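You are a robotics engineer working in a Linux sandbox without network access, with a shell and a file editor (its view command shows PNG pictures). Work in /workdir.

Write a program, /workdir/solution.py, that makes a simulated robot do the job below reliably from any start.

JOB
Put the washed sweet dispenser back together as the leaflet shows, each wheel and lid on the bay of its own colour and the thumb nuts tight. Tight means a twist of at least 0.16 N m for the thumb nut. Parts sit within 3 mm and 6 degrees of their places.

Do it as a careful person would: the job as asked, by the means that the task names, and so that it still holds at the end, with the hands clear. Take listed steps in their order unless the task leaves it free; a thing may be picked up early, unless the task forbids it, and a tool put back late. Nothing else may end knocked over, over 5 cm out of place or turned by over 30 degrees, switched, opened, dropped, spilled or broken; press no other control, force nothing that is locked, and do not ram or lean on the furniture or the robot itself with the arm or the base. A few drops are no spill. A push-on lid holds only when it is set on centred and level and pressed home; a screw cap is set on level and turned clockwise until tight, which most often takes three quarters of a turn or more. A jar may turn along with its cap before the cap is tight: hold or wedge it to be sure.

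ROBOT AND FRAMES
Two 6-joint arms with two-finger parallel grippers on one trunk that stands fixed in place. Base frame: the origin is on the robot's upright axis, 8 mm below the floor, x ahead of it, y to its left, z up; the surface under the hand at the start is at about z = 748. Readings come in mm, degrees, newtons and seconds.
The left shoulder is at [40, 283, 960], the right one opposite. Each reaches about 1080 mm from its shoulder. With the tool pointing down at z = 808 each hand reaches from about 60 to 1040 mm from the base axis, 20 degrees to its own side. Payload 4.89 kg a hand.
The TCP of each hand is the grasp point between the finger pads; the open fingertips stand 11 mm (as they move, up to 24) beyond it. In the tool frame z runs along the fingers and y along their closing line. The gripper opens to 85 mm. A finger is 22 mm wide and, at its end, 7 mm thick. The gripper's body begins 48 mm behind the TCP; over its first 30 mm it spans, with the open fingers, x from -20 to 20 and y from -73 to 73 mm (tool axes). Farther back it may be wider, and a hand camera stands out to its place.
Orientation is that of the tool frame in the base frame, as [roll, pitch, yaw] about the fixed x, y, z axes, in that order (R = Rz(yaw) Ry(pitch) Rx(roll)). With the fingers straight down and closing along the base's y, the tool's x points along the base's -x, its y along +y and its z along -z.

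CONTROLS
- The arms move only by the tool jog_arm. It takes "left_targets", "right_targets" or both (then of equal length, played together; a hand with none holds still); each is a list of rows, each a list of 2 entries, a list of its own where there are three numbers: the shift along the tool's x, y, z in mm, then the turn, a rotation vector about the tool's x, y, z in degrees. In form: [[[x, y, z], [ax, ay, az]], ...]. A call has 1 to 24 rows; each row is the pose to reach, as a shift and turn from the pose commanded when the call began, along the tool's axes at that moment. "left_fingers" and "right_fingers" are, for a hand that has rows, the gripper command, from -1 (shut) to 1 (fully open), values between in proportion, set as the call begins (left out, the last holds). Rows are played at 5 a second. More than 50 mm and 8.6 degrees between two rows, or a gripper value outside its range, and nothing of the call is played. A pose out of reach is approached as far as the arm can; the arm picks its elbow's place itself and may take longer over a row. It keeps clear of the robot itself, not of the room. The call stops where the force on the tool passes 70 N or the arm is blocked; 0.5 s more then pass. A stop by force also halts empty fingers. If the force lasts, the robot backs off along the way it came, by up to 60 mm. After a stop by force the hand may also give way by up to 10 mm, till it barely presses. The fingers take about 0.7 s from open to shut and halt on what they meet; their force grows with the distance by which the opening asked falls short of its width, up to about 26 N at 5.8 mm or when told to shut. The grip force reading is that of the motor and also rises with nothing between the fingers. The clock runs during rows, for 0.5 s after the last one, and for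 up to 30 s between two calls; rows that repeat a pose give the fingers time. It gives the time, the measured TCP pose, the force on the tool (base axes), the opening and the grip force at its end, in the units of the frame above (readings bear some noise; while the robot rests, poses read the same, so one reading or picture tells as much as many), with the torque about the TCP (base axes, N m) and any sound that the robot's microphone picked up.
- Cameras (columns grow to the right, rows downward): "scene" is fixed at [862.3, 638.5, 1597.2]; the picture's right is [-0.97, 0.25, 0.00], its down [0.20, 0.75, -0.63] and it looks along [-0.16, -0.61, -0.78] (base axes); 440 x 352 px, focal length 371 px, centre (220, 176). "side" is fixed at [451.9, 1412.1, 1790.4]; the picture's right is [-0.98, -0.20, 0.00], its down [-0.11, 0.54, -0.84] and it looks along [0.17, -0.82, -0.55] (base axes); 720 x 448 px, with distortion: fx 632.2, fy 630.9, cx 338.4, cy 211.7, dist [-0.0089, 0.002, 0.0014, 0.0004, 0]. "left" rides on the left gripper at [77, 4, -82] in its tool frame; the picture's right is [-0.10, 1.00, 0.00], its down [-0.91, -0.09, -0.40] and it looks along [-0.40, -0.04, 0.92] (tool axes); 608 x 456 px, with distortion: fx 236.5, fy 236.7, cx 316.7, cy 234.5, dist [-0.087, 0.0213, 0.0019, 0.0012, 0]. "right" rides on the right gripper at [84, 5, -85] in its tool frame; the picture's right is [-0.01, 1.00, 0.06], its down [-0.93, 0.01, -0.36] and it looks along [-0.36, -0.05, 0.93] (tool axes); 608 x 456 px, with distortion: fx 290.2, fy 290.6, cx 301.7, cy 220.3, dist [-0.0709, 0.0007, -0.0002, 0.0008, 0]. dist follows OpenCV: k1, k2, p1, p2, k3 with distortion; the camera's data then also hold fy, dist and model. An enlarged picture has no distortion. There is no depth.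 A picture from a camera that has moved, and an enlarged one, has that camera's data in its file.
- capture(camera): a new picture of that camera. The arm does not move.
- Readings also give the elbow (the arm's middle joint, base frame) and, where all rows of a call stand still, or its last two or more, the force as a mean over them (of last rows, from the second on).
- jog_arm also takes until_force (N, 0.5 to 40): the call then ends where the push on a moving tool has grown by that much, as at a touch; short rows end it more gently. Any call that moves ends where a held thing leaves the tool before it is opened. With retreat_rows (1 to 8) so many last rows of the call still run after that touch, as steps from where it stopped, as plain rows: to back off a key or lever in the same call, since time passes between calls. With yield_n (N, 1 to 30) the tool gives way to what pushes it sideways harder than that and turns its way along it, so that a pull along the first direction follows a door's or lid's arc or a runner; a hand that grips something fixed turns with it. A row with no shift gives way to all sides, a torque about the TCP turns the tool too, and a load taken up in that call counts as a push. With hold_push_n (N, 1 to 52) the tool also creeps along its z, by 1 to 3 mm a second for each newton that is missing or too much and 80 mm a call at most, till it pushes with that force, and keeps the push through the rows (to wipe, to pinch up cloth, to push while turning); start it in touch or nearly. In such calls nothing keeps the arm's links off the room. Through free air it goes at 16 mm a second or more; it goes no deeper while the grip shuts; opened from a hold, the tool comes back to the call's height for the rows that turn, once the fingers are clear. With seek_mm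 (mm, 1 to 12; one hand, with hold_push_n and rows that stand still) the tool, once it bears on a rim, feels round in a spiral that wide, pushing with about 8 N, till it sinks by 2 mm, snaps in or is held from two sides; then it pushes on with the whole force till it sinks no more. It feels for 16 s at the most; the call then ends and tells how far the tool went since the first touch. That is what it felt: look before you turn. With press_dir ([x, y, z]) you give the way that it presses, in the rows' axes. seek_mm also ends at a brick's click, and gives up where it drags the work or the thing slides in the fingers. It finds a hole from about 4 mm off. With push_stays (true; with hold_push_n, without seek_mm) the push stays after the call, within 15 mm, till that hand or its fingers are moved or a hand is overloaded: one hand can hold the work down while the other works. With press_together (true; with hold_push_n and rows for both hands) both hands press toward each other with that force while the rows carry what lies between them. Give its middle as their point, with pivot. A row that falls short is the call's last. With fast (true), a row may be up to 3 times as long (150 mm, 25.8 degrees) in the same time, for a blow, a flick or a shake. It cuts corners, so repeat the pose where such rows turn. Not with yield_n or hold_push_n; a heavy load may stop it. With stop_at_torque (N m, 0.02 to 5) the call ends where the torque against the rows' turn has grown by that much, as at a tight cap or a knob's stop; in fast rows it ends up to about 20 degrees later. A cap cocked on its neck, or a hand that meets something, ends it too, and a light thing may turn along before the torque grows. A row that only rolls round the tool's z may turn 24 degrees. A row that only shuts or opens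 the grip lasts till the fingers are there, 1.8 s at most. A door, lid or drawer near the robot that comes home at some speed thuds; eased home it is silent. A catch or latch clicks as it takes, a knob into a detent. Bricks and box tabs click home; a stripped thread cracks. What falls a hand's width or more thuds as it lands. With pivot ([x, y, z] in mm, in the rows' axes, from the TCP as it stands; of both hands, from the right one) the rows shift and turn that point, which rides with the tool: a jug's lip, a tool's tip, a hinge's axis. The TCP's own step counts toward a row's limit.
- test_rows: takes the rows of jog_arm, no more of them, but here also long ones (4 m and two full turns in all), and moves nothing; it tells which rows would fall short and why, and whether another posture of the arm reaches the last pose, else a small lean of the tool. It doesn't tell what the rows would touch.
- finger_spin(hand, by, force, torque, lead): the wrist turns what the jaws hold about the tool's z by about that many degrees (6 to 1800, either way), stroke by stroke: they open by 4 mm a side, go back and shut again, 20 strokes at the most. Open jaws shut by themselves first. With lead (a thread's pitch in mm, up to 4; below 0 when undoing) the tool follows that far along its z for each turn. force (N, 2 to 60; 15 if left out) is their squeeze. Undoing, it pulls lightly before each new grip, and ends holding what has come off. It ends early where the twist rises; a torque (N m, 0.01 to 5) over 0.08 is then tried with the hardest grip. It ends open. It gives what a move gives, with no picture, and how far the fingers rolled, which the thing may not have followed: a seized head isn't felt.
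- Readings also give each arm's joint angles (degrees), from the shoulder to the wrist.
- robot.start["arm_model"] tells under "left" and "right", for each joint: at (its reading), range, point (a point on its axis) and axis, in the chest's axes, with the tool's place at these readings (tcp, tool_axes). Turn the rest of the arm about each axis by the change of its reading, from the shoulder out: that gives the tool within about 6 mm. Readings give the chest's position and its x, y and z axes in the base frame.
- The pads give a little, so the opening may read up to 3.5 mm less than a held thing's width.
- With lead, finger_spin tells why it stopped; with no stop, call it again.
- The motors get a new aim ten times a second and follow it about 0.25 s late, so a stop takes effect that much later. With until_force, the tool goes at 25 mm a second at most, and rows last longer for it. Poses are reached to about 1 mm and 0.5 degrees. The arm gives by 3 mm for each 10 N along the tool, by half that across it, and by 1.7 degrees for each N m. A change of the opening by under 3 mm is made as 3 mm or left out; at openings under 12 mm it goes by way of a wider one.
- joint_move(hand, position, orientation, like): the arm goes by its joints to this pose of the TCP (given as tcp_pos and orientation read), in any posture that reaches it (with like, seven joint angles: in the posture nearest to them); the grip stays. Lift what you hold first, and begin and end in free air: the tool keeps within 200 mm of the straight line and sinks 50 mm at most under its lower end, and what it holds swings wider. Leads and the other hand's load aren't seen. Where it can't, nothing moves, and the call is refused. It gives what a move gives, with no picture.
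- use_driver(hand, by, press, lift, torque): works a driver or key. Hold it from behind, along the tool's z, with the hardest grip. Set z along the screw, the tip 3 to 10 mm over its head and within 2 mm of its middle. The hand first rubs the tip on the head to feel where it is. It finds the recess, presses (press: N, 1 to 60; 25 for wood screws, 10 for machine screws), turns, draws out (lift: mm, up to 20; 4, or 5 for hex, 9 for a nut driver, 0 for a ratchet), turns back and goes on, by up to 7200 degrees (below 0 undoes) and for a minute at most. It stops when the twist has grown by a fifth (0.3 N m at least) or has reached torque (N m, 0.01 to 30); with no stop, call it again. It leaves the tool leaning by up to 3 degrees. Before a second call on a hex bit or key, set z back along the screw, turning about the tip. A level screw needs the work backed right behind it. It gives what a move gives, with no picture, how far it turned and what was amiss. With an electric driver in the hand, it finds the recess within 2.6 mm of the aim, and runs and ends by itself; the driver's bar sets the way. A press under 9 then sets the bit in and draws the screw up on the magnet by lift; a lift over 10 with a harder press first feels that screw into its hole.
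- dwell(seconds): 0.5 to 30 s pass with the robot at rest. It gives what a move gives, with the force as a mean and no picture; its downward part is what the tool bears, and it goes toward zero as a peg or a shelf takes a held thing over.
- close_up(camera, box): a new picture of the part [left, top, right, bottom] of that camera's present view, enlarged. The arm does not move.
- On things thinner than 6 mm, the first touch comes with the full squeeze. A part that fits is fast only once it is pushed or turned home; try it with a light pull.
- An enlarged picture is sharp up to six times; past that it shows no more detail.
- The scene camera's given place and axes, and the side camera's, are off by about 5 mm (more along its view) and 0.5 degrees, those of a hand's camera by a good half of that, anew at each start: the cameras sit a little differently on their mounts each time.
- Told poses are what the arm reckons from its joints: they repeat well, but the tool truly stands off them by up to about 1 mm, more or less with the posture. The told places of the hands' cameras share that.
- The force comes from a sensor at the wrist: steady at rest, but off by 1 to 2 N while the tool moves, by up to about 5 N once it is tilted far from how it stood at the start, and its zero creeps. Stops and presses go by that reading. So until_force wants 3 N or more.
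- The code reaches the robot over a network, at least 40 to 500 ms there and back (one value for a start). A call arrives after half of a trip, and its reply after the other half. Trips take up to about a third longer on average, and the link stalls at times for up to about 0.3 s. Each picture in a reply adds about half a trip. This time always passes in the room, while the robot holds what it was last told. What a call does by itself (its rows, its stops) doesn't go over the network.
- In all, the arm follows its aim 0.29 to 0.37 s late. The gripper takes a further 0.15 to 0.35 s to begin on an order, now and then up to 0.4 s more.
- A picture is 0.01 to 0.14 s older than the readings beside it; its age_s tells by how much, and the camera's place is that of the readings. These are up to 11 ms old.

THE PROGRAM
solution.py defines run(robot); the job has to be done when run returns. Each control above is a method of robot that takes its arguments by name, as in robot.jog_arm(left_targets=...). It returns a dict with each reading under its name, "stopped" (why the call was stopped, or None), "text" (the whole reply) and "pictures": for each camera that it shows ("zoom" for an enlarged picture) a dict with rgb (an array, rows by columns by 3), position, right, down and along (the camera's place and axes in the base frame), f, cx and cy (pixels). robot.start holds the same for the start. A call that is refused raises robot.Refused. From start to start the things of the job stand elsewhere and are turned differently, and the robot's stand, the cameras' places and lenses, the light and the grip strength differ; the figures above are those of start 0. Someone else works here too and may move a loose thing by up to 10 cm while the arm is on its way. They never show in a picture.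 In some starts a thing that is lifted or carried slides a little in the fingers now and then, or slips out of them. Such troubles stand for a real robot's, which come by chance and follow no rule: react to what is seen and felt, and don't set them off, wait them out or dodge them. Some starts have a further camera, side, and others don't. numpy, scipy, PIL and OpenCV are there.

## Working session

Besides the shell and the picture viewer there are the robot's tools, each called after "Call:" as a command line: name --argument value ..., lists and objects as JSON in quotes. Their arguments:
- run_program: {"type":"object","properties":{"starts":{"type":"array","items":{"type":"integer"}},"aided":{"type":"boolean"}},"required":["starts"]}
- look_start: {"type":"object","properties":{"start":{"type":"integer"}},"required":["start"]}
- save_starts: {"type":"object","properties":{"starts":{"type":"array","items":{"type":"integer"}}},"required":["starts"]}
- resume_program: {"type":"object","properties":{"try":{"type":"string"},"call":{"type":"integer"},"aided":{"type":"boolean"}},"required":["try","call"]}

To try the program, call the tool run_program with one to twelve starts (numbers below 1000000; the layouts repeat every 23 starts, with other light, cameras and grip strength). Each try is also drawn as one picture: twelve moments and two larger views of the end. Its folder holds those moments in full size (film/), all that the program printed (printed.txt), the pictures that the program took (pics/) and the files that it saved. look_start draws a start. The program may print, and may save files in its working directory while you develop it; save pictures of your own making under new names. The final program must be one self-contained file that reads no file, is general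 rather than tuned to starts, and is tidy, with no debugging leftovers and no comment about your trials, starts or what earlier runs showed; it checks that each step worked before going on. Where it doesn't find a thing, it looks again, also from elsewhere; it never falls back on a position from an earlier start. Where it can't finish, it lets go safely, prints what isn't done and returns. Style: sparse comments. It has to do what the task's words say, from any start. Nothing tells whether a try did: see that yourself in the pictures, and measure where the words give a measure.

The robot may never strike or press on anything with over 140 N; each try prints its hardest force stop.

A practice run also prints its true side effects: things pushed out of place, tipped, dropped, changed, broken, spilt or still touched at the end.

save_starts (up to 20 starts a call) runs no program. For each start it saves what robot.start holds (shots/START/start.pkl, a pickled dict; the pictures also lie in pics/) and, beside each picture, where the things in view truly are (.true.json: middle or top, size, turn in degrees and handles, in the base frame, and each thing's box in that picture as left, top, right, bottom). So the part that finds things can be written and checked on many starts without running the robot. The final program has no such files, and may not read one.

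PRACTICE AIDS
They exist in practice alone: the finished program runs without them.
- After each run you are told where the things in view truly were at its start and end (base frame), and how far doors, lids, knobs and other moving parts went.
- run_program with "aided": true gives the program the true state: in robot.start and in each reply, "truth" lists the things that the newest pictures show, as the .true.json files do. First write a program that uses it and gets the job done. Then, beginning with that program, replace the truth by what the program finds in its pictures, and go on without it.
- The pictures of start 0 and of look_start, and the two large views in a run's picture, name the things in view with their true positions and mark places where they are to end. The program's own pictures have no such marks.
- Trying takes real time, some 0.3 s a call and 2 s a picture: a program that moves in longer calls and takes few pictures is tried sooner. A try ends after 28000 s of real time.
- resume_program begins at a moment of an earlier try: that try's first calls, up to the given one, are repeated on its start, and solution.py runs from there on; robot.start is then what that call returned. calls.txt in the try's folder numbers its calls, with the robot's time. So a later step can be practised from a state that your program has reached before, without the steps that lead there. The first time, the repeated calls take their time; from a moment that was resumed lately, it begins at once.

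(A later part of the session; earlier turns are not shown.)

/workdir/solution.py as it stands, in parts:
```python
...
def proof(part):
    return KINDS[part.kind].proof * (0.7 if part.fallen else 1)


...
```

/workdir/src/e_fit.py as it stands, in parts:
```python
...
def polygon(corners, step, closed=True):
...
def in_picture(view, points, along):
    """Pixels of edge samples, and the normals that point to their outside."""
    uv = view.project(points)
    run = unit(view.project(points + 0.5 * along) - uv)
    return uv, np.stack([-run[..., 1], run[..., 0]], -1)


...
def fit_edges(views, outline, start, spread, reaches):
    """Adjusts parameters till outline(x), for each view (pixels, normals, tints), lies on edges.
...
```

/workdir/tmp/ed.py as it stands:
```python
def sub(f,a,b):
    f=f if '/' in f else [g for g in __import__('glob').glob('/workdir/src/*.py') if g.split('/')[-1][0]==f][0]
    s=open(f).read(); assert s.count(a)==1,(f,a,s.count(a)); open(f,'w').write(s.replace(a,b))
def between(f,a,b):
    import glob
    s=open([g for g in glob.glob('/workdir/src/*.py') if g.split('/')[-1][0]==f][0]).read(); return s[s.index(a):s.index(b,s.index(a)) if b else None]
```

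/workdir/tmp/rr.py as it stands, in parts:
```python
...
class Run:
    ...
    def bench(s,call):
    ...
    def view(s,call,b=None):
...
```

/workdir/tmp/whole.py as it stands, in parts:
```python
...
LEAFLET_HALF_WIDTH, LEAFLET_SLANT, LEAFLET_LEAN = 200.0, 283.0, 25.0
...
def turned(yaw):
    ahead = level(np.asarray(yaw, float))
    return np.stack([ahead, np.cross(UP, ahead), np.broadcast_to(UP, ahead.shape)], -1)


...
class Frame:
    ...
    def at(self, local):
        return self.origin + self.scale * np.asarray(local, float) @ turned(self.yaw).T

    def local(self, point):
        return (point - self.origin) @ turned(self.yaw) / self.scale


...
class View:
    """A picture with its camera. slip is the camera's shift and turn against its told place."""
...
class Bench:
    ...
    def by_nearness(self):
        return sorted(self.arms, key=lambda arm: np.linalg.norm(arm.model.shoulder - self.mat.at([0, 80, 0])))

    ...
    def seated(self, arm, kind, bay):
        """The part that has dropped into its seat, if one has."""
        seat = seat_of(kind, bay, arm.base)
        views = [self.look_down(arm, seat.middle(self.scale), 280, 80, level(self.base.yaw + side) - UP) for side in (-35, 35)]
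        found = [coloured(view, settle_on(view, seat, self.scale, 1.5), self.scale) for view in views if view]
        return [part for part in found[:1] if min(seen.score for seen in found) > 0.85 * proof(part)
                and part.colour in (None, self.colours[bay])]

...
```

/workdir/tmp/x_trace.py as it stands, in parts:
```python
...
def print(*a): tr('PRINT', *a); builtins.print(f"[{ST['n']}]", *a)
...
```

View /workdir/a.png

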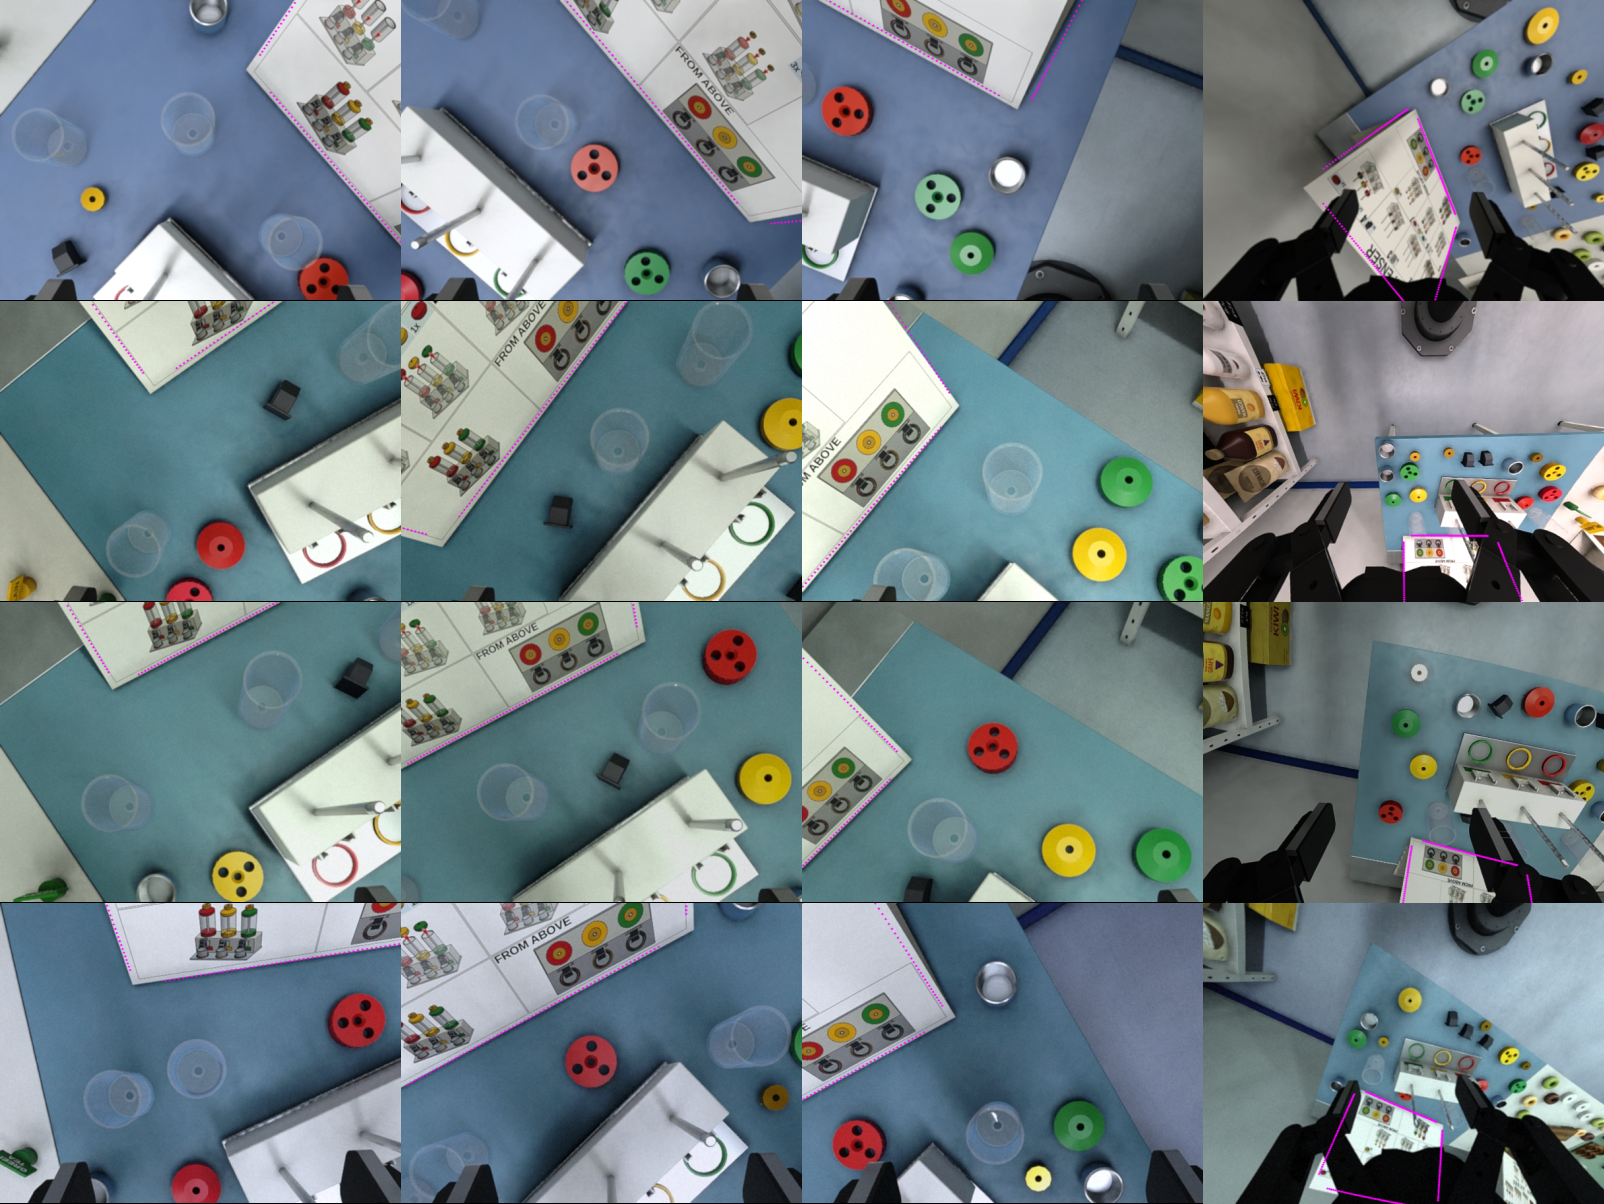

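```bash
cd /workdir/tmp; python3 - <<'E'
from ed import *
sub('g','min(seen.score for seen in found) > 0.85 * proof(part)\n                and part','min(map(proven, found)) > 0.8 and part')
E
cat > t15.py <<'E'
from rr import *
def views(R,b,cs,slip):
    if R.zooms: return [R.view(c,b)[2] for c in cs]
    V=[]
    for c in cs:
        f=R.pics[c]; p=json.load(open(f[:-3]+'json')); p['rgb']=cv2.imread(f)[...,::-1].copy(); V.append(View(p,slip))
    return V
if __name__=='__main__':
  for d in sorted(glob.glob('/workdir/runs/02[0-9]_*'),key=lambda d:int(d.split('start')[1])):
    R=Run(d.split('/')[-1]); sv=[r for r in R.rec if r[0]=='survey'][0]; b=R.bench(sv[1])
    V=views(R,b,sorted(R.pics)[6:20],b.by_nearness()[0].slip); W=LEAFLET_HALF_WIDTH
    def outline(x):
        L=np.radians(x[5]); T=LEAFLET_SLANT*np.array([np.sin(L),0,np.cos(L)]); f=Frame(x[:3],x[3],x[4])
        P,A=polygon([T+[0,W,0],[0,W,0],[0,-W,0],T-[0,W,0]],8,False)
        return [(*in_picture(v,f.at(P),A@turned(f.yaw).T),np.tile([1.,0,0],(len(P),1))) for v in V]
    x,share=fit_edges(V,outline,np.r_[b.leaflet.origin,b.leaflet.yaw,b.leaflet.scale,25],np.array([20,20,5,3,.05,3]),(16,10,5,3))
    print(d[-11:],b.leaflet.local(x[:3]).round(1),x[:2].round(),f'{x[3]-b.leaflet.yaw:.1f} {b.leaflet.scale:.2f}->{x[4]:.3f} lean {x[5]:.1f} {share:.2f}')
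E
python3 t15.py
```

```text
/020_start0 [-4.6  0.5  4.5] [1070.  -73.] 0.0 0.94->0.974 lean 29.8 0.41
/020_start1 [-3.  -7.   4.6] [ 648. -442.] -0.1 1.09->1.080 lean 30.0 0.43
/024_start1 [-3.7 -7.2  4.8] [ 647. -442.] -0.1 1.08->1.080 lean 30.0 0.38
/021_start2 [-3.6 -1.3  5.2] [ 694. -344.] 0.6 1.00->1.034 lean 30.2 0.32
/024_start2 [-3.6  5.5  5.4] [ 693. -344.] 0.7 1.03->1.034 lean 30.1 0.28
/020_start3 [-4.2 -4.7  4.7] [ 871. -589.] -0.4 1.03->1.016 lean 28.8 0.28
/021_start3 [-2.3  1.2  6.2] [ 871. -588.] -0.4 1.02->1.015 lean 30.8 0.26
/024_start4 [-3.5 -3.1  5.2] [1028. -154.] 0.1 1.07->1.093 lean 29.9 0.31
/020_start4 [-5.5  4.4  5. ] [1028. -153.] 0.1 1.10->1.094 lean 30.1 0.38
/024_start5 [-1.  -6.5  4.7] [ 801. -279.] 0.3 1.17->1.091 lean 30.2 0.34
/020_start5 [-4.7  5.4  5.1] [ 801. -279.] 0.2 1.11->1.091 lean 29.6 0.36
/020_start7 [-1.8 -1.7  5. ] [ 856. -568.] -0.4 1.10->1.124 lean 30.0 0.30
021_start10 [-3.4  1.6  5. ] [ 742. -240.] 0.1 1.03->1.015 lean 30.2 0.31
020_start13 [-6.2 -2.8  5.2] [ 742. -381.] 0.3 1.05->1.070 lean 30.4 0.35
020_start14 [-5.1  3.4  4.7] [1045.  -34.] 0.9 1.08->1.098 lean 29.9 0.42
```

```bash
cd /workdir && ls && wc -l src/* && cat build.sh
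```

```text
__pycache__
a.png
build.sh
pics
runs
shots
solution.py
src
start0
tmp
  151 src/a_geometry.py
  235 src/b_views.py
  232 src/c_space.py
  132 src/d_arm.py
  125 src/e_fit.py
  233 src/f_parts.py
  280 src/g_bench.py
  232 src/h_plan.py
  173 src/i_work.py
   70 src/j_nuts.py
   36 src/y_run.py
 1899 total
#!/bin/bash
# usage: build.sh [tail.py]
cd /workdir
if [ -n "$1" ]; then cat $(ls src/[a-y]_*.py) "$1" > solution.py; else cat src/[a-z]_*.py > solution.py; fi
python3 -m py_compile solution.py && wc -l solution.py
```

```bash
cd /workdir && cat tmp/t15.py && cat tmp/ed.py && cat tmp/x_trace.py
```

```text
from rr import *
def views(R,b,cs,slip):
    if R.zooms: return [R.view(c,b)[2] for c in cs]
    V=[]
    for c in cs:
        f=R.pics[c]; p=json.load(open(f[:-3]+'json')); p['rgb']=cv2.imread(f)[...,::-1].copy(); V.append(View(p,slip))
    return V
if __name__=='__main__':
  for d in sorted(glob.glob('/workdir/runs/02[0-9]_*'),key=lambda d:int(d.split('start')[1])):
    R=Run(d.split('/')[-1]); sv=[r for r in R.rec if r[0]=='survey'][0]; b=R.bench(sv[1])
    V=views(R,b,sorted(R.pics)[6:20],b.by_nearness()[0].slip); W=LEAFLET_HALF_WIDTH
    def outline(x):
        L=np.radians(x[5]); T=LEAFLET_SLANT*np.array([np.sin(L),0,np.cos(L)]); f=Frame(x[:3],x[3],x[4])
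        P,A=polygon([T+[0,W,0],[0,W,0],[0,-W,0],T-[0,W,0]],8,False)
        return [(*in_picture(v,f.at(P),A@turned(f.yaw).T),np.tile([1.,0,0],(len(P),1))) for v in V]
    x,share=fit_edges(V,outline,np.r_[b.leaflet.origin,b.leaflet.yaw,b.leaflet.scale,25],np.array([20,20,5,3,.05,3]),(16,10,5,3))
    print(d[-11:],b.leaflet.local(x[:3]).round(1),x[:2].round(),f'{x[3]-b.leaflet.yaw:.1f} {b.leaflet.scale:.2f}->{x[4]:.3f} lean {x[5]:.1f} {share:.2f}')
def sub(f,a,b):
    f=f if '/' in f else [g for g in __import__('glob').glob('/workdir/src/*.py') if g.split('/')[-1][0]==f][0]
    s=open(f).read(); assert s.count(a)==1,(f,a,s.count(a)); open(f,'w').write(s.replace(a,b))
def between(f,a,b):
    import glob
    s=open([g for g in glob.glob('/workdir/src/*.py') if g.split('/')[-1][0]==f][0]).read(); return s[s.index(a):s.index(b,s.index(a)) if b else None]


# ---- dev tracing
import time, re, pickle, traceback, builtins
np.set_printoptions(suppress=True, linewidth=200, precision=1)
YAW = "yaw"; TR = open('trace.txt', 'w'); ST = dict(n=0, t=0, truth=None, bench=None); REC = []
def tr(*a): builtins.print(f"[{ST['n']} {ST['t']:.0f}s]", *a, file=TR, flush=True)
def print(*a): tr('PRINT', *a); builtins.print(f"[{ST['n']}]", *a)
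USUAL = ('time_s', 'tcp_pos', 'orientation', 'contact_force', 'mean force', 'wrist_torque', 'width', 'gripper_force', 'joint angles', 'elbow', 'chest', 'truth', 'picture', 'joints allow')
class Spy:
    def __init__(s, r): s.r, s.start, s.Refused = r, r.start, r.Refused
    def __getattr__(s, name):
        def call(**kw):
            ST['n'] += 1
            rep = getattr(s.r, name)(**kw); ST['t'] = rep.get('time_s', ST['t'])
            if rep.get('truth') and name == 'close_up': ST['truth'] = rep['truth']
            odd = [l for l in rep.get('text', '').split('\n') if l.strip() and not any(u in l.split(':')[0] for u in USUAL)]
            if name not in ('close_up', 'capture'):
                side = kw.get('hand') or ('left' if 'left_targets' in kw else 'right')
                if odd or 'until_force' in kw or name != 'jog_arm' or side + '_fingers' in kw:
                    tr('  ', name, side[0], np.array(rep[side + '_tcp_pos']), 'F', np.array(rep[side + '_contact_force']), 'w', rep[side + '_width'], ' | '.join(odd)[:330])
            return rep
        return call
def near_truth(p, scale):
    T = ST['truth']
    if not T: return ''
    T = T['things'] if isinstance(T, dict) else T
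    t = min(T, key=lambda t: np.linalg.norm(np.array(t['centre']) - p.middle(scale)))
    d = p.middle(scale) - t['centre']
    return f"err {d} tilt {t.get('tilt')} dyaw {wrap(p.yaw - t[YAW] - 90, 360 if p.fallen else 30):.1f}" if np.linalg.norm(d) < 25 else ''
def spy(name, before=None, after=None, owner=None):
    f = getattr(owner, name) if owner else globals()[name]
    def g(*a, **k):
        if before: before(*a, **k)
        r = f(*a, **k)
        if after: after(r, *a, **k)
        return r
    setattr(owner, name, g) if owner else globals().__setitem__(name, g)
def flat(p): return dict(kind=p.kind, foot=p.foot.copy(), yaw=p.yaw, colour=p.colour, score=p.score, bay=p.bay, lie=p.lie)
def state(b):
    fr = lambda f: f and (f.origin, f.yaw, f.scale)
    return dict(parts=[flat(p) for p in b.parts], base=fr(b.base), mat=fr(b.mat), leaflet=fr(b.leaflet), clutter=b.clutter, colours=b.colours, more=dict(doubts=[], tight=set(b.tight)),
                arms={a.side: (a.slip, fr(a.base), a.pose, a.width) for a in b.arms})
def on_move(b, m):
    REC.append(('move', ST['n'], state(b)))
    tr(f"MOVE {m.part.kind} {m.part.colour} {m.part.foot} -> {m.goal and (m.goal.bay, m.goal.foot.round().tolist())} {m.arm.side} grip {m.grip} cost {m.cost:.0f}")
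spy('carry_out', on_move)
def on_hand(r, view, part, scale, axes):
    REC.append(('hand', ST['n'], flat(part), flat(r), scale, axes, np.packbits(view.hidden), view.origin, view.axes))
    tr('  in hand', part.kind, f'{r.score:.2f}', (r.middle(scale) - part.middle(scale)) @ axes, Rotation.from_matrix(axes.T @ r.axes @ part.axes.T @ axes).as_rotvec(degrees=True), near_truth(r, scale))
spy('find_in_hand', after=on_hand)
def on_settle(r, view, part, scale, reach, *a):
    if reach > 3.5: tr('  seen', part.kind, f'{r.score:.2f}', r.foot - part.foot, near_truth(r, scale))
spy('settle_on', after=on_settle)
def on_lower(r, b, arm, goal, *a):
    h = arm.held(); tr('  down', goal.kind, (h.foot - goal.foot) @ turned(b.base.yaw))
spy('lower', after=on_lower)
def on_survey(r, b, *a, **k):
    ST['bench'] = b; REC.append(('survey', ST['n'], state(b)))
    tr('SURVEY', len(b.parts), b.base, f'leaflet {b.leaflet.scale:.2f}', ' '.join(f"{p.kind[0]}{p.score:.2f}" for p in b.parts if p.bay is None))
spy('survey', after=on_survey, owner=Bench)
spy('zoom', after=lambda r, a, *k: REC.append(('zoom', ST['n'], a.side, a.pose.copy(), a.width)), owner=Arm)
plain_run = run
def run(robot):
    REC.append(('start', 0, {k: ({c: {a: b for a, b in p.items() if a != 'rgb'} for c, p in v.items()} if k == 'pictures' else v) for k, v in robot.start.items()}))
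    try: (resumed if 'resumed' in globals() else plain_run)(Spy(robot))
    except Exception: print(traceback.format_exc()[-700:])
    finally:
        tr('cpu', time.process_time()); pickle.dump(REC, open('rec.pkl', 'wb')); b = ST['bench']
        if b: builtins.print('rods', [b.base.at([ROD_X, bay_y(i), 0])[:2].round().tolist() for i in range(3)], 'yaw', round(wrap(b.base.yaw - 90)), 'z', [round(seat_of(k, 0, b.base).middle(b.scale)[2]) for k in STEPS])
def on_exam(r, b, arm, spot, kinds):
    REC.append(('exam', ST['n'], spot, kinds, ST['truth']))
    tr('  EXAM', spot, kinds, [(p.kind, round(tip_of(p.lie)), round(p.yaw), f'{p.score:.2f}', near_truth(p, b.scale)) for p in r])
spy('examine', after=on_exam, owner=Bench)
```

```bash
cd /workdir && cat src/a_geometry.py src/b_views.py
```

```text
"""Reassembles the sweet dispenser: cups, spouts, wheels, hoppers, lids, thumb nuts.

Lengths are in mm and angles in degrees. A tool pose is (x, y, z, heading, tilt): heading is
the direction of the camera's side, and tilt leans the fingers that way about their closing line.
"""
import heapq
from contextlib import suppress
from dataclasses import dataclass, replace
from functools import cached_property, lru_cache
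from itertools import combinations, permutations

import cv2
import numpy as np
from scipy.ndimage import map_coordinates
from scipy.optimize import least_squares, minimize
from scipy.spatial.transform import Rotation

UP, UPRIGHT = np.array([0.0, 0.0, 1.0]), Rotation.identity()
COLOURS, HUES = ("red", "yellow", "green"), np.array([2.0, 52.0, 132.0])
STEPS = ("cup", "spout", "wheel", "hopper", "lid", "nut")

# The dispenser at scale 1. Its frame starts on the table under the middle ring: x to the back, y to the left.
PITCH = 90.2
PLATE_TOP, RING_TOP, RING_RADIUS = 8.9, 15.3, 26.9
BLOCK_FRONT, BLOCK_BACK, BLOCK_TOP, BLOCK_END = 39.3, 114.5, 88.1, 135.7
RAIL_FRONT, RAIL_TOP, RAIL_SIDE = 30.7, 80.2, 21.7
ROD_X, ROD_RADIUS, ROD_TOP = 76.6, 4.1, 228.5

MAT_HALF = np.array([300.0, 360.0])
LEAFLET_HALF_WIDTH, LEAFLET_SLANT, LEAFLET_LEAN = 200.0, 283.0, 25.0
USUAL_TABLE_Z = 745.0
HAND_PICTURE = (608, 456)


@dataclass(frozen=True)
class Kind:
    radius: float
    height: float
    width: float  # between the pads
    pad_low: float  # the pads' lowest point, above the part's foot
    bite: float  # how high the fingertips may end in a stretched grip
    seat: tuple  # x, z and yaw of its foot on the dispenser
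    mouth: float  # z at which its foot meets the ring, block or rod
    proof: float  # the edge support from which it counts as seen


KINDS = {
    "cup": Kind(23.9, 36.0, 47.4, 19.0, 29.0, (0.0, PLATE_TOP, 0), RING_TOP, 0.48),
    "spout": Kind(27.0, 33.8, 22.4, 7.0, 19.0, (14.9, 52.5, 0), BLOCK_TOP, 0.55),
    "wheel": Kind(31.2, 19.1, 61.4, 2.5, 10.0, (ROD_X, 88.7, 30), ROD_TOP, 0.67),
    "hopper": Kind(30.2, 90.3, 60.4, 65.0, 78.0, (ROD_X, 107.8, 0), ROD_TOP, 0.35),
    "lid": Kind(30.7, 24.3, 61.4, 7.5, 9.0, (ROD_X, 190.9, 0), ROD_TOP, 0.73),
    "nut": Kind(16.0, 17.1, 30.8, 2.5, 9.0, (ROD_X, 215.3, 0), ROD_TOP, 0.72),
}


class Trouble(Exception):
    """A step did not go as planned."""


class Impasse(Trouble):
    """A part can't be found or can't be taken."""


def wrap(angle, period=360.0):
    return (angle + period / 2) % period - period / 2


def unit(v):
    return v / np.maximum(np.linalg.norm(v, axis=-1, keepdims=True), 1e-9)


def level(heading):
    a = np.radians(heading)
    return np.stack([np.cos(a), np.sin(a), np.zeros_like(a)], -1)


def heading_of(v):
    return np.degrees(np.arctan2(v[..., 1], v[..., 0]))


def turned(yaw):
    ahead = level(np.asarray(yaw, float))
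    return np.stack([ahead, np.cross(UP, ahead), np.broadcast_to(UP, ahead.shape)], -1)


def tip_of(lie):
    return np.degrees(np.arctan2(*lie.apply(UP)[::2]))


def grid(*axes):
    return np.stack(np.meshgrid(*axes, indexing="ij"), -1).reshape(-1, len(axes)).astype(float)


def tool_axes(pose):
    side, tilt = level(pose[..., 3]), np.radians(pose[..., 4:5])
    x = side * np.cos(tilt) + UP * np.sin(tilt)
    z = side * np.sin(tilt) - UP * np.cos(tilt)
    return np.stack([x, np.cross(z, x), z], -1)


def raised(pose, by):
    return pose + np.array([0, 0, by, 0, 0])


@dataclass
class Frame:
    origin: np.ndarray
    yaw: float
    scale: float = 1.0

    def at(self, local):
        return self.origin + self.scale * np.asarray(local, float) @ turned(self.yaw).T

    def local(self, point):
        return (point - self.origin) @ turned(self.yaw) / self.scale


@dataclass(eq=False)
class Part:
    kind: str
    foot: np.ndarray
    yaw: float = 0.0
    colour: str = None
    score: float = 0.0
    bay: int = None
    lie: Rotation = UPRIGHT  # how it is tipped, before the yaw

    @property
    def axes(self):
        return turned(self.yaw) @ self.lie.as_matrix()

    @property
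    def fallen(self):
        return self.axes[2, 2] < 0.7

    def middle(self, scale):
        return self.foot + KINDS[self.kind].height * scale / 2 * self.axes[:, 2]

    def moved(self, change, scale):
        """The part after a shift and a turn (a rotation vector) about its middle."""
        axes = Rotation.from_rotvec(change[3:], degrees=True).as_matrix() @ self.axes
        yaw = self.yaw + change[5]
        part = replace(self, yaw=yaw, lie=Rotation.from_matrix(turned(yaw).T @ axes))
        return replace(part, foot=self.foot + change[:3] + self.middle(scale) - part.middle(scale))


def bay_y(bay):
    return PITCH * (1 - bay)


# ---------------------------------------------------------------- pictures

class View:
    """A picture with its camera. slip is the camera's shift and turn against its told place."""

    def __init__(self, picture, slip=np.zeros(6), hidden=None):
        self.picture, self.hidden = picture, hidden
        self.rgb, self.grains = picture.get("rgb"), {}
        told = np.stack([picture[k] for k in ("right", "down", "along")], 1).astype(float)
        self.origin = np.asarray(picture["position"], float) + told @ slip[:3]
        self.axes = told @ Rotation.from_rotvec(slip[3:], degrees=True).as_matrix()

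    @cached_property
    def smooth(self):
        return cv2.GaussianBlur(self.rgb.astype(np.float32), (0, 0), 0.7)

    def grain(self, blur):
        """At each pixel a vector at twice the edge's angle, of a length near 1 on any sharp edge."""
        blur = round(2 * blur) / 2
        if blur not in self.grains and blur:
            self.grains[blur] = cv2.GaussianBlur(self.grain(0), (0, 0), blur)
        elif blur not in self.grains:
            du, dv = cv2.Sobel(self.smooth, -1, 1, 0), cv2.Sobel(self.smooth, -1, 0, 1)
            power = (du * du + dv * dv).sum(-1)
            shading = sum(cv2.GaussianBlur(slope, (0, 0), 2.5) ** 2 for slope in (du, dv)).sum(-1)
            weight = np.clip(2.2 - 2.8 * shading / (power + 1), 0, 1) / (power + 4 * np.median(power) + 100)
            self.grains[blur] = np.stack([du * du - dv * dv, 2 * du * dv], -1).sum(2) * weight[..., None]
        return self.grains[blur]

    def project(self, points):
        p = self.picture
        local = (points - self.origin) @ self.axes
        depth = np.maximum(local[..., 2], 0.4 * np.linalg.norm(local, axis=-1) + 1e-6)
        x, y = local[..., 0] / depth, local[..., 1] / depth
        if p.get("dist") is not None:
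            k1, k2, p1, p2, k3 = p["dist"]
            r2 = x * x + y * y
            gain = 1 + r2 * (k1 + r2 * (k2 + r2 * k3))
            x, y = (x * gain + 2 * p1 * x * y + p2 * (r2 + 2 * x * x),
                    y * gain + 2 * p2 * x * y + p1 * (r2 + 2 * y * y))
        return np.stack([p["f"] * x + p["cx"], p.get("fy", p["f"]) * y + p["cy"]], -1)

    def shows(self, uv, margin=1):
        rows, cols = self.rgb.shape[:2]
        u, v = uv[..., 0], uv[..., 1]
        seen = (u >= margin) & (v >= margin) & (u < cols - 1 - margin) & (v < rows - 1 - margin)
        if self.hidden is not None:
            seen &= self.hidden[v.astype(int).clip(0, rows - 1), u.astype(int).clip(0, cols - 1)] == 0
        return seen

    def sample(self, points):
        """Colours at a 2-D array of points, and where they are in view."""
        uv = self.project(points).astype(np.float32)
        rgb = cv2.remap(self.rgb, uv[..., 0], uv[..., 1], cv2.INTER_LINEAR, borderMode=cv2.BORDER_REPLICATE)
        return rgb.astype(np.float32), self.shows(uv)

    def hide(self, corners):
        """Marks what a convex body covers."""
        if ((corners - self.origin) @ self.axes[:, 2] > 0).all():
            hull = cv2.convexHull(self.project(corners).round().astype(np.int32))
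            cv2.fillConvexPoly(self.hidden, hull, 1)
            cv2.polylines(self.hidden, [hull], True, 1, 4)

    def pixel_size(self, point):
        return np.linalg.norm(point - self.origin) / self.picture["f"]


def floor_points(frame, xs, ys, z=0.0):
    return frame.at(grid(xs, ys, [z])).reshape(len(xs), len(ys), 3)


def colourness(rgb):
    """How red, yellow and green each pixel is, from 0 to 1."""
    r, g, b = np.moveaxis(rgb, -1, 0)
    total = r + g + b + 50
    maps = (r - np.maximum(1.4 * g, b), np.minimum(r, 1.25 * g) - b - 2 * np.maximum(g - r, 0),
            1.5 * (g - np.maximum(r, b)))
    return [np.clip(5 * m / total, 0, 1) for m in maps]


def band(reach, step, inner, outer):
    axis = np.arange(-round(reach / step), round(reach / step) + 1) * step
    r = np.hypot(*np.meshgrid(axis, axis))
    mask = ((r >= inner) & (r < outer)).astype(np.float32)
    return mask / mask.sum()


def peaks(score, reach, floor):
    crest = cv2.dilate(score, np.ones((2 * reach + 1, 2 * reach + 1), np.uint8))
    found = np.argwhere((score >= crest) & (score > floor))
    return sorted(map(tuple, found), key=lambda ij: -score[ij])


# ---------------------------------------------------------------- the room

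def find_rings(view, table_z):
    """The best row of three coloured rings: its score, the dispenser's frame, the bays' colours."""
    xs, ys = np.arange(250, 1150, 2.0), np.arange(-850, 850, 2.0)
    rgb, seen = view.sample(floor_points(Frame(table_z * UP, 0.0), xs, ys, RING_TOP))
    kernel = band(40, 2, 19, 27) - 1.5 * band(40, 2, 0, 14) - band(40, 2, 31, 36)
    maps = [np.pad(np.sqrt(cv2.dilate(cv2.filter2D(m * seen, -1, kernel), None).clip(0)), 60)
            for m in colourness(rgb)]
    yaw, pitch = grid(np.arange(0, 360, 1.0), np.arange(76, 100, 1.5)).T
    di, dj = np.round(level(yaw + 90)[:, :2].T * pitch / 2).astype(int)
    best = (0.0, None, None)
    for middle in range(3):
        left, right = (middle + 2) % 3, (middle + 1) % 3
        for i, j in peaks(maps[middle], 4, 0.2)[:40]:
            score = maps[middle][i, j] * maps[left][i + di, j + dj] * maps[right][i - di, j - dj]
            k = np.argmax(score - 1e-4 * abs(pitch - 87))
            if score[k] <= best[0]:
                continue
            frame = Frame(np.array([xs[i - 60], ys[j - 60], table_z]), yaw[k], pitch[k] / PITCH)
            best = (score[k], frame, [COLOURS[c] for c in (left, middle, right)])
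    return best


def blueness(rgb):
    return (rgb[..., 2] - rgb[..., 0]) / (rgb.sum(-1) + 60)


def face_front(views, base, colours):
    """Turns the frame round unless the bare mat lies before the rings and the block behind them."""
    lead = 0.0
    for view in views:
        sides = [view.sample(floor_points(base, side * np.arange(50, 105, 5.0), np.arange(-120, 121, 5.0)))
                 for side in (-1, 1)]
        if all(seen.mean() > 0.6 for _, seen in sides):
            front, back = (np.percentile(blueness(rgb)[seen], 70) for rgb, seen in sides)
            lead += front - back
    if lead < 0:
        return replace(base, yaw=base.yaw + 180), colours[::-1]
    return base, colours


def best_placing(score, xs, ys, stencil, yaws, window):
    """Slides and turns stencil(x, y) over a map; gives the best x, y and yaw."""
    step = xs[1] - xs[0]
    axis = np.arange(-round(480 / step), round(480 / step) + 1) * step
    offsets = grid(axis, axis, [0]).reshape(len(axis), len(axis), 3)
    allowed = window(*np.meshgrid(xs, ys, indexing="ij"))
    best = (-np.inf,)
    for yaw in yaws:
        local = offsets @ turned(yaw)
        kernel = stencil(local[..., 0], local[..., 1]).astype(np.float32)
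        fit = cv2.filter2D(score, -1, kernel / abs(kernel).sum(), borderType=cv2.BORDER_CONSTANT)
        i, j = np.unravel_index(np.argmax(np.where(allowed, fit, -np.inf)), fit.shape)
        best = max(best, (fit[i, j], xs[i], ys[j], yaw))
    return best[1:]


def bare_mat(views, base, points):
    """How much each point looks like the mat, from 0 to 1, in the view where it does most; -1 where none shows it."""
    probes = floor_points(base, np.arange(-130, 260, 8.0), np.arange(-290, 291, 8.0))
    bare = np.full(points.shape[:2], -1, np.float32)
    for view in views:
        rgb, seen = view.sample(probes)
        if seen.sum() > 150:
            rgb = rgb[seen]
            usual = np.median(rgb[blueness(rgb) >= np.percentile(blueness(rgb), 55)], 0) + 10
            rgb, seen = view.sample(points)
            ratio = (cv2.blur(rgb, (3, 3)) + 10) / usual
            cast = (1 - ratio.min(-1) / ratio.max(-1)) / max(1 - usual[0] / usual[2], 0.01)
            likeness = np.clip(1 - cast, 0, 1) * (ratio.min(-1) > 0.5)
            bare = np.maximum(bare, np.where(seen, likeness, -1))
    return bare


def find_mat(views, base):
    """Its back edge is left out, since the leaflet hides it."""
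    frame = replace(base, scale=1.0)
    xs, ys = np.arange(-450, 700, 6.0), np.arange(-620, 620, 6.0)
    bare = bare_mat(views, base, floor_points(frame, xs, ys))

    def border(x, y):
        out = np.maximum(-x - MAT_HALF[0], abs(y) - MAT_HALF[1])
        return -np.sign(out) * (abs(out) < 40) * (x < 200)

    x, y, yaw = best_placing((bare.clip(0.5, 0.9) - 0.7) * (bare >= 0), xs, ys, border, np.arange(-40, 40.1, 1.0),
                             lambda x, y: np.hypot(x - 110, y) < 170)
    return Frame(frame.at([x, y, 0]), base.yaw + yaw)


def find_leaflet(views, mat):
    """The middle of the leaflet's foot, where the mat ends and white paper begins."""
    xs, ys = np.arange(-20, 380, 3.0), np.arange(-380, 380, 3.0)
    points = floor_points(mat, xs, ys)
    votes, count = np.zeros(points.shape[:2], np.float32), np.zeros(points.shape[:2], np.float32)
    for view in views:
        rgb, seen = view.sample(points)
        if mat.local(view.origin)[0] < 330 and seen.mean() > 0.1:
            red = rgb[..., 0]
            votes += seen * np.clip(red / max(np.percentile(red[seen], 97), 110), 0.45, 0.8)
            count += seen

    def foot(x, y):
        return np.sign(x) * (abs(x) < 15) * (abs(y) < LEAFLET_HALF_WIDTH)

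    score = np.where(count > 0, votes / np.maximum(count, 1) - 0.55, 0).astype(np.float32)
    x, y, yaw = best_placing(score, xs, ys, foot, np.arange(-24, 24.1, 1.0), lambda x, y: (x > 70) & (x < 300) & (abs(y) < 160))
    leaflet = Frame(mat.at([x, y, 0]), mat.yaw + yaw)

    across, lean = np.arange(-400, 400, 4.0), np.radians(LEAFLET_LEAN)
    slant, side = np.meshgrid(np.arange(10, LEAFLET_SLANT - 20, 6.0), across, indexing="ij")
    board = leaflet.at(np.stack([slant * np.sin(lean), side, slant * np.cos(lean)], -1))
    rise = np.zeros(len(across))
    for view in views:
        rgb, seen = view.sample(board)
        if leaflet.local(view.origin) @ [-np.cos(lean), 0, np.sin(lean)] > 120 and seen.mean() > 0.1:
            paper = rgb[..., 0] / max(np.percentile(rgb[..., 0][seen], 95), 110)
            rise[3:-3] += ((paper[:, 6:] - paper[:, :-6]).clip(-0.3, 0.3) * (seen[:, 6:] & seen[:, :-6])).mean(0)
    widths = (across[None] - across[:, None]) / (2 * LEAFLET_HALF_WIDTH)
    fit = np.where((widths > 0.9) & (widths < 1.3), rise[:, None] - rise[None], -np.inf)
    right, left = np.unravel_index(np.argmax(fit), fit.shape)
    return Frame(leaflet.at([0, (across[left] + across[right]) / 2, 0]), leaflet.yaw, widths[right, left])


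def find_clutter(views, mat, parts):
    """Boxes in the mat's frame round what stands on the next table, and round what no view showed of it."""
    xs, ys = np.arange(-298, 300, 4.0), np.arange(MAT_HALF[1] + 10, 600, 4.0)
    points = floor_points(mat, xs, ys)
    bare = np.zeros(points.shape[:2], bool)
    for view in views:
        rgb, seen = view.sample(points)
        if seen.mean() > 0.05:
            ratio = (rgb + 10) / (np.median(rgb[seen], 0) + 10)
            bare |= seen & (ratio.min(-1) > 0.85 * ratio.max(-1)) & (ratio.min(-1) > 0.5)
    for part in parts:
        bare |= np.linalg.norm(points - part.foot, axis=-1) < KINDS[part.kind].radius + 8
    taken = cv2.morphologyEx(np.uint8(~bare), cv2.MORPH_OPEN, np.ones((3, 3), np.uint8), borderValue=0)
    taken[:, -1] = 1
    return [((strip[0] - 6, ys[np.argmax(cells.any(0))] - 12, 0), (strip[-1] + 6, 1500, 70))
            for strip, cells in zip(np.split(xs, 25), np.split(taken, 25))]
```

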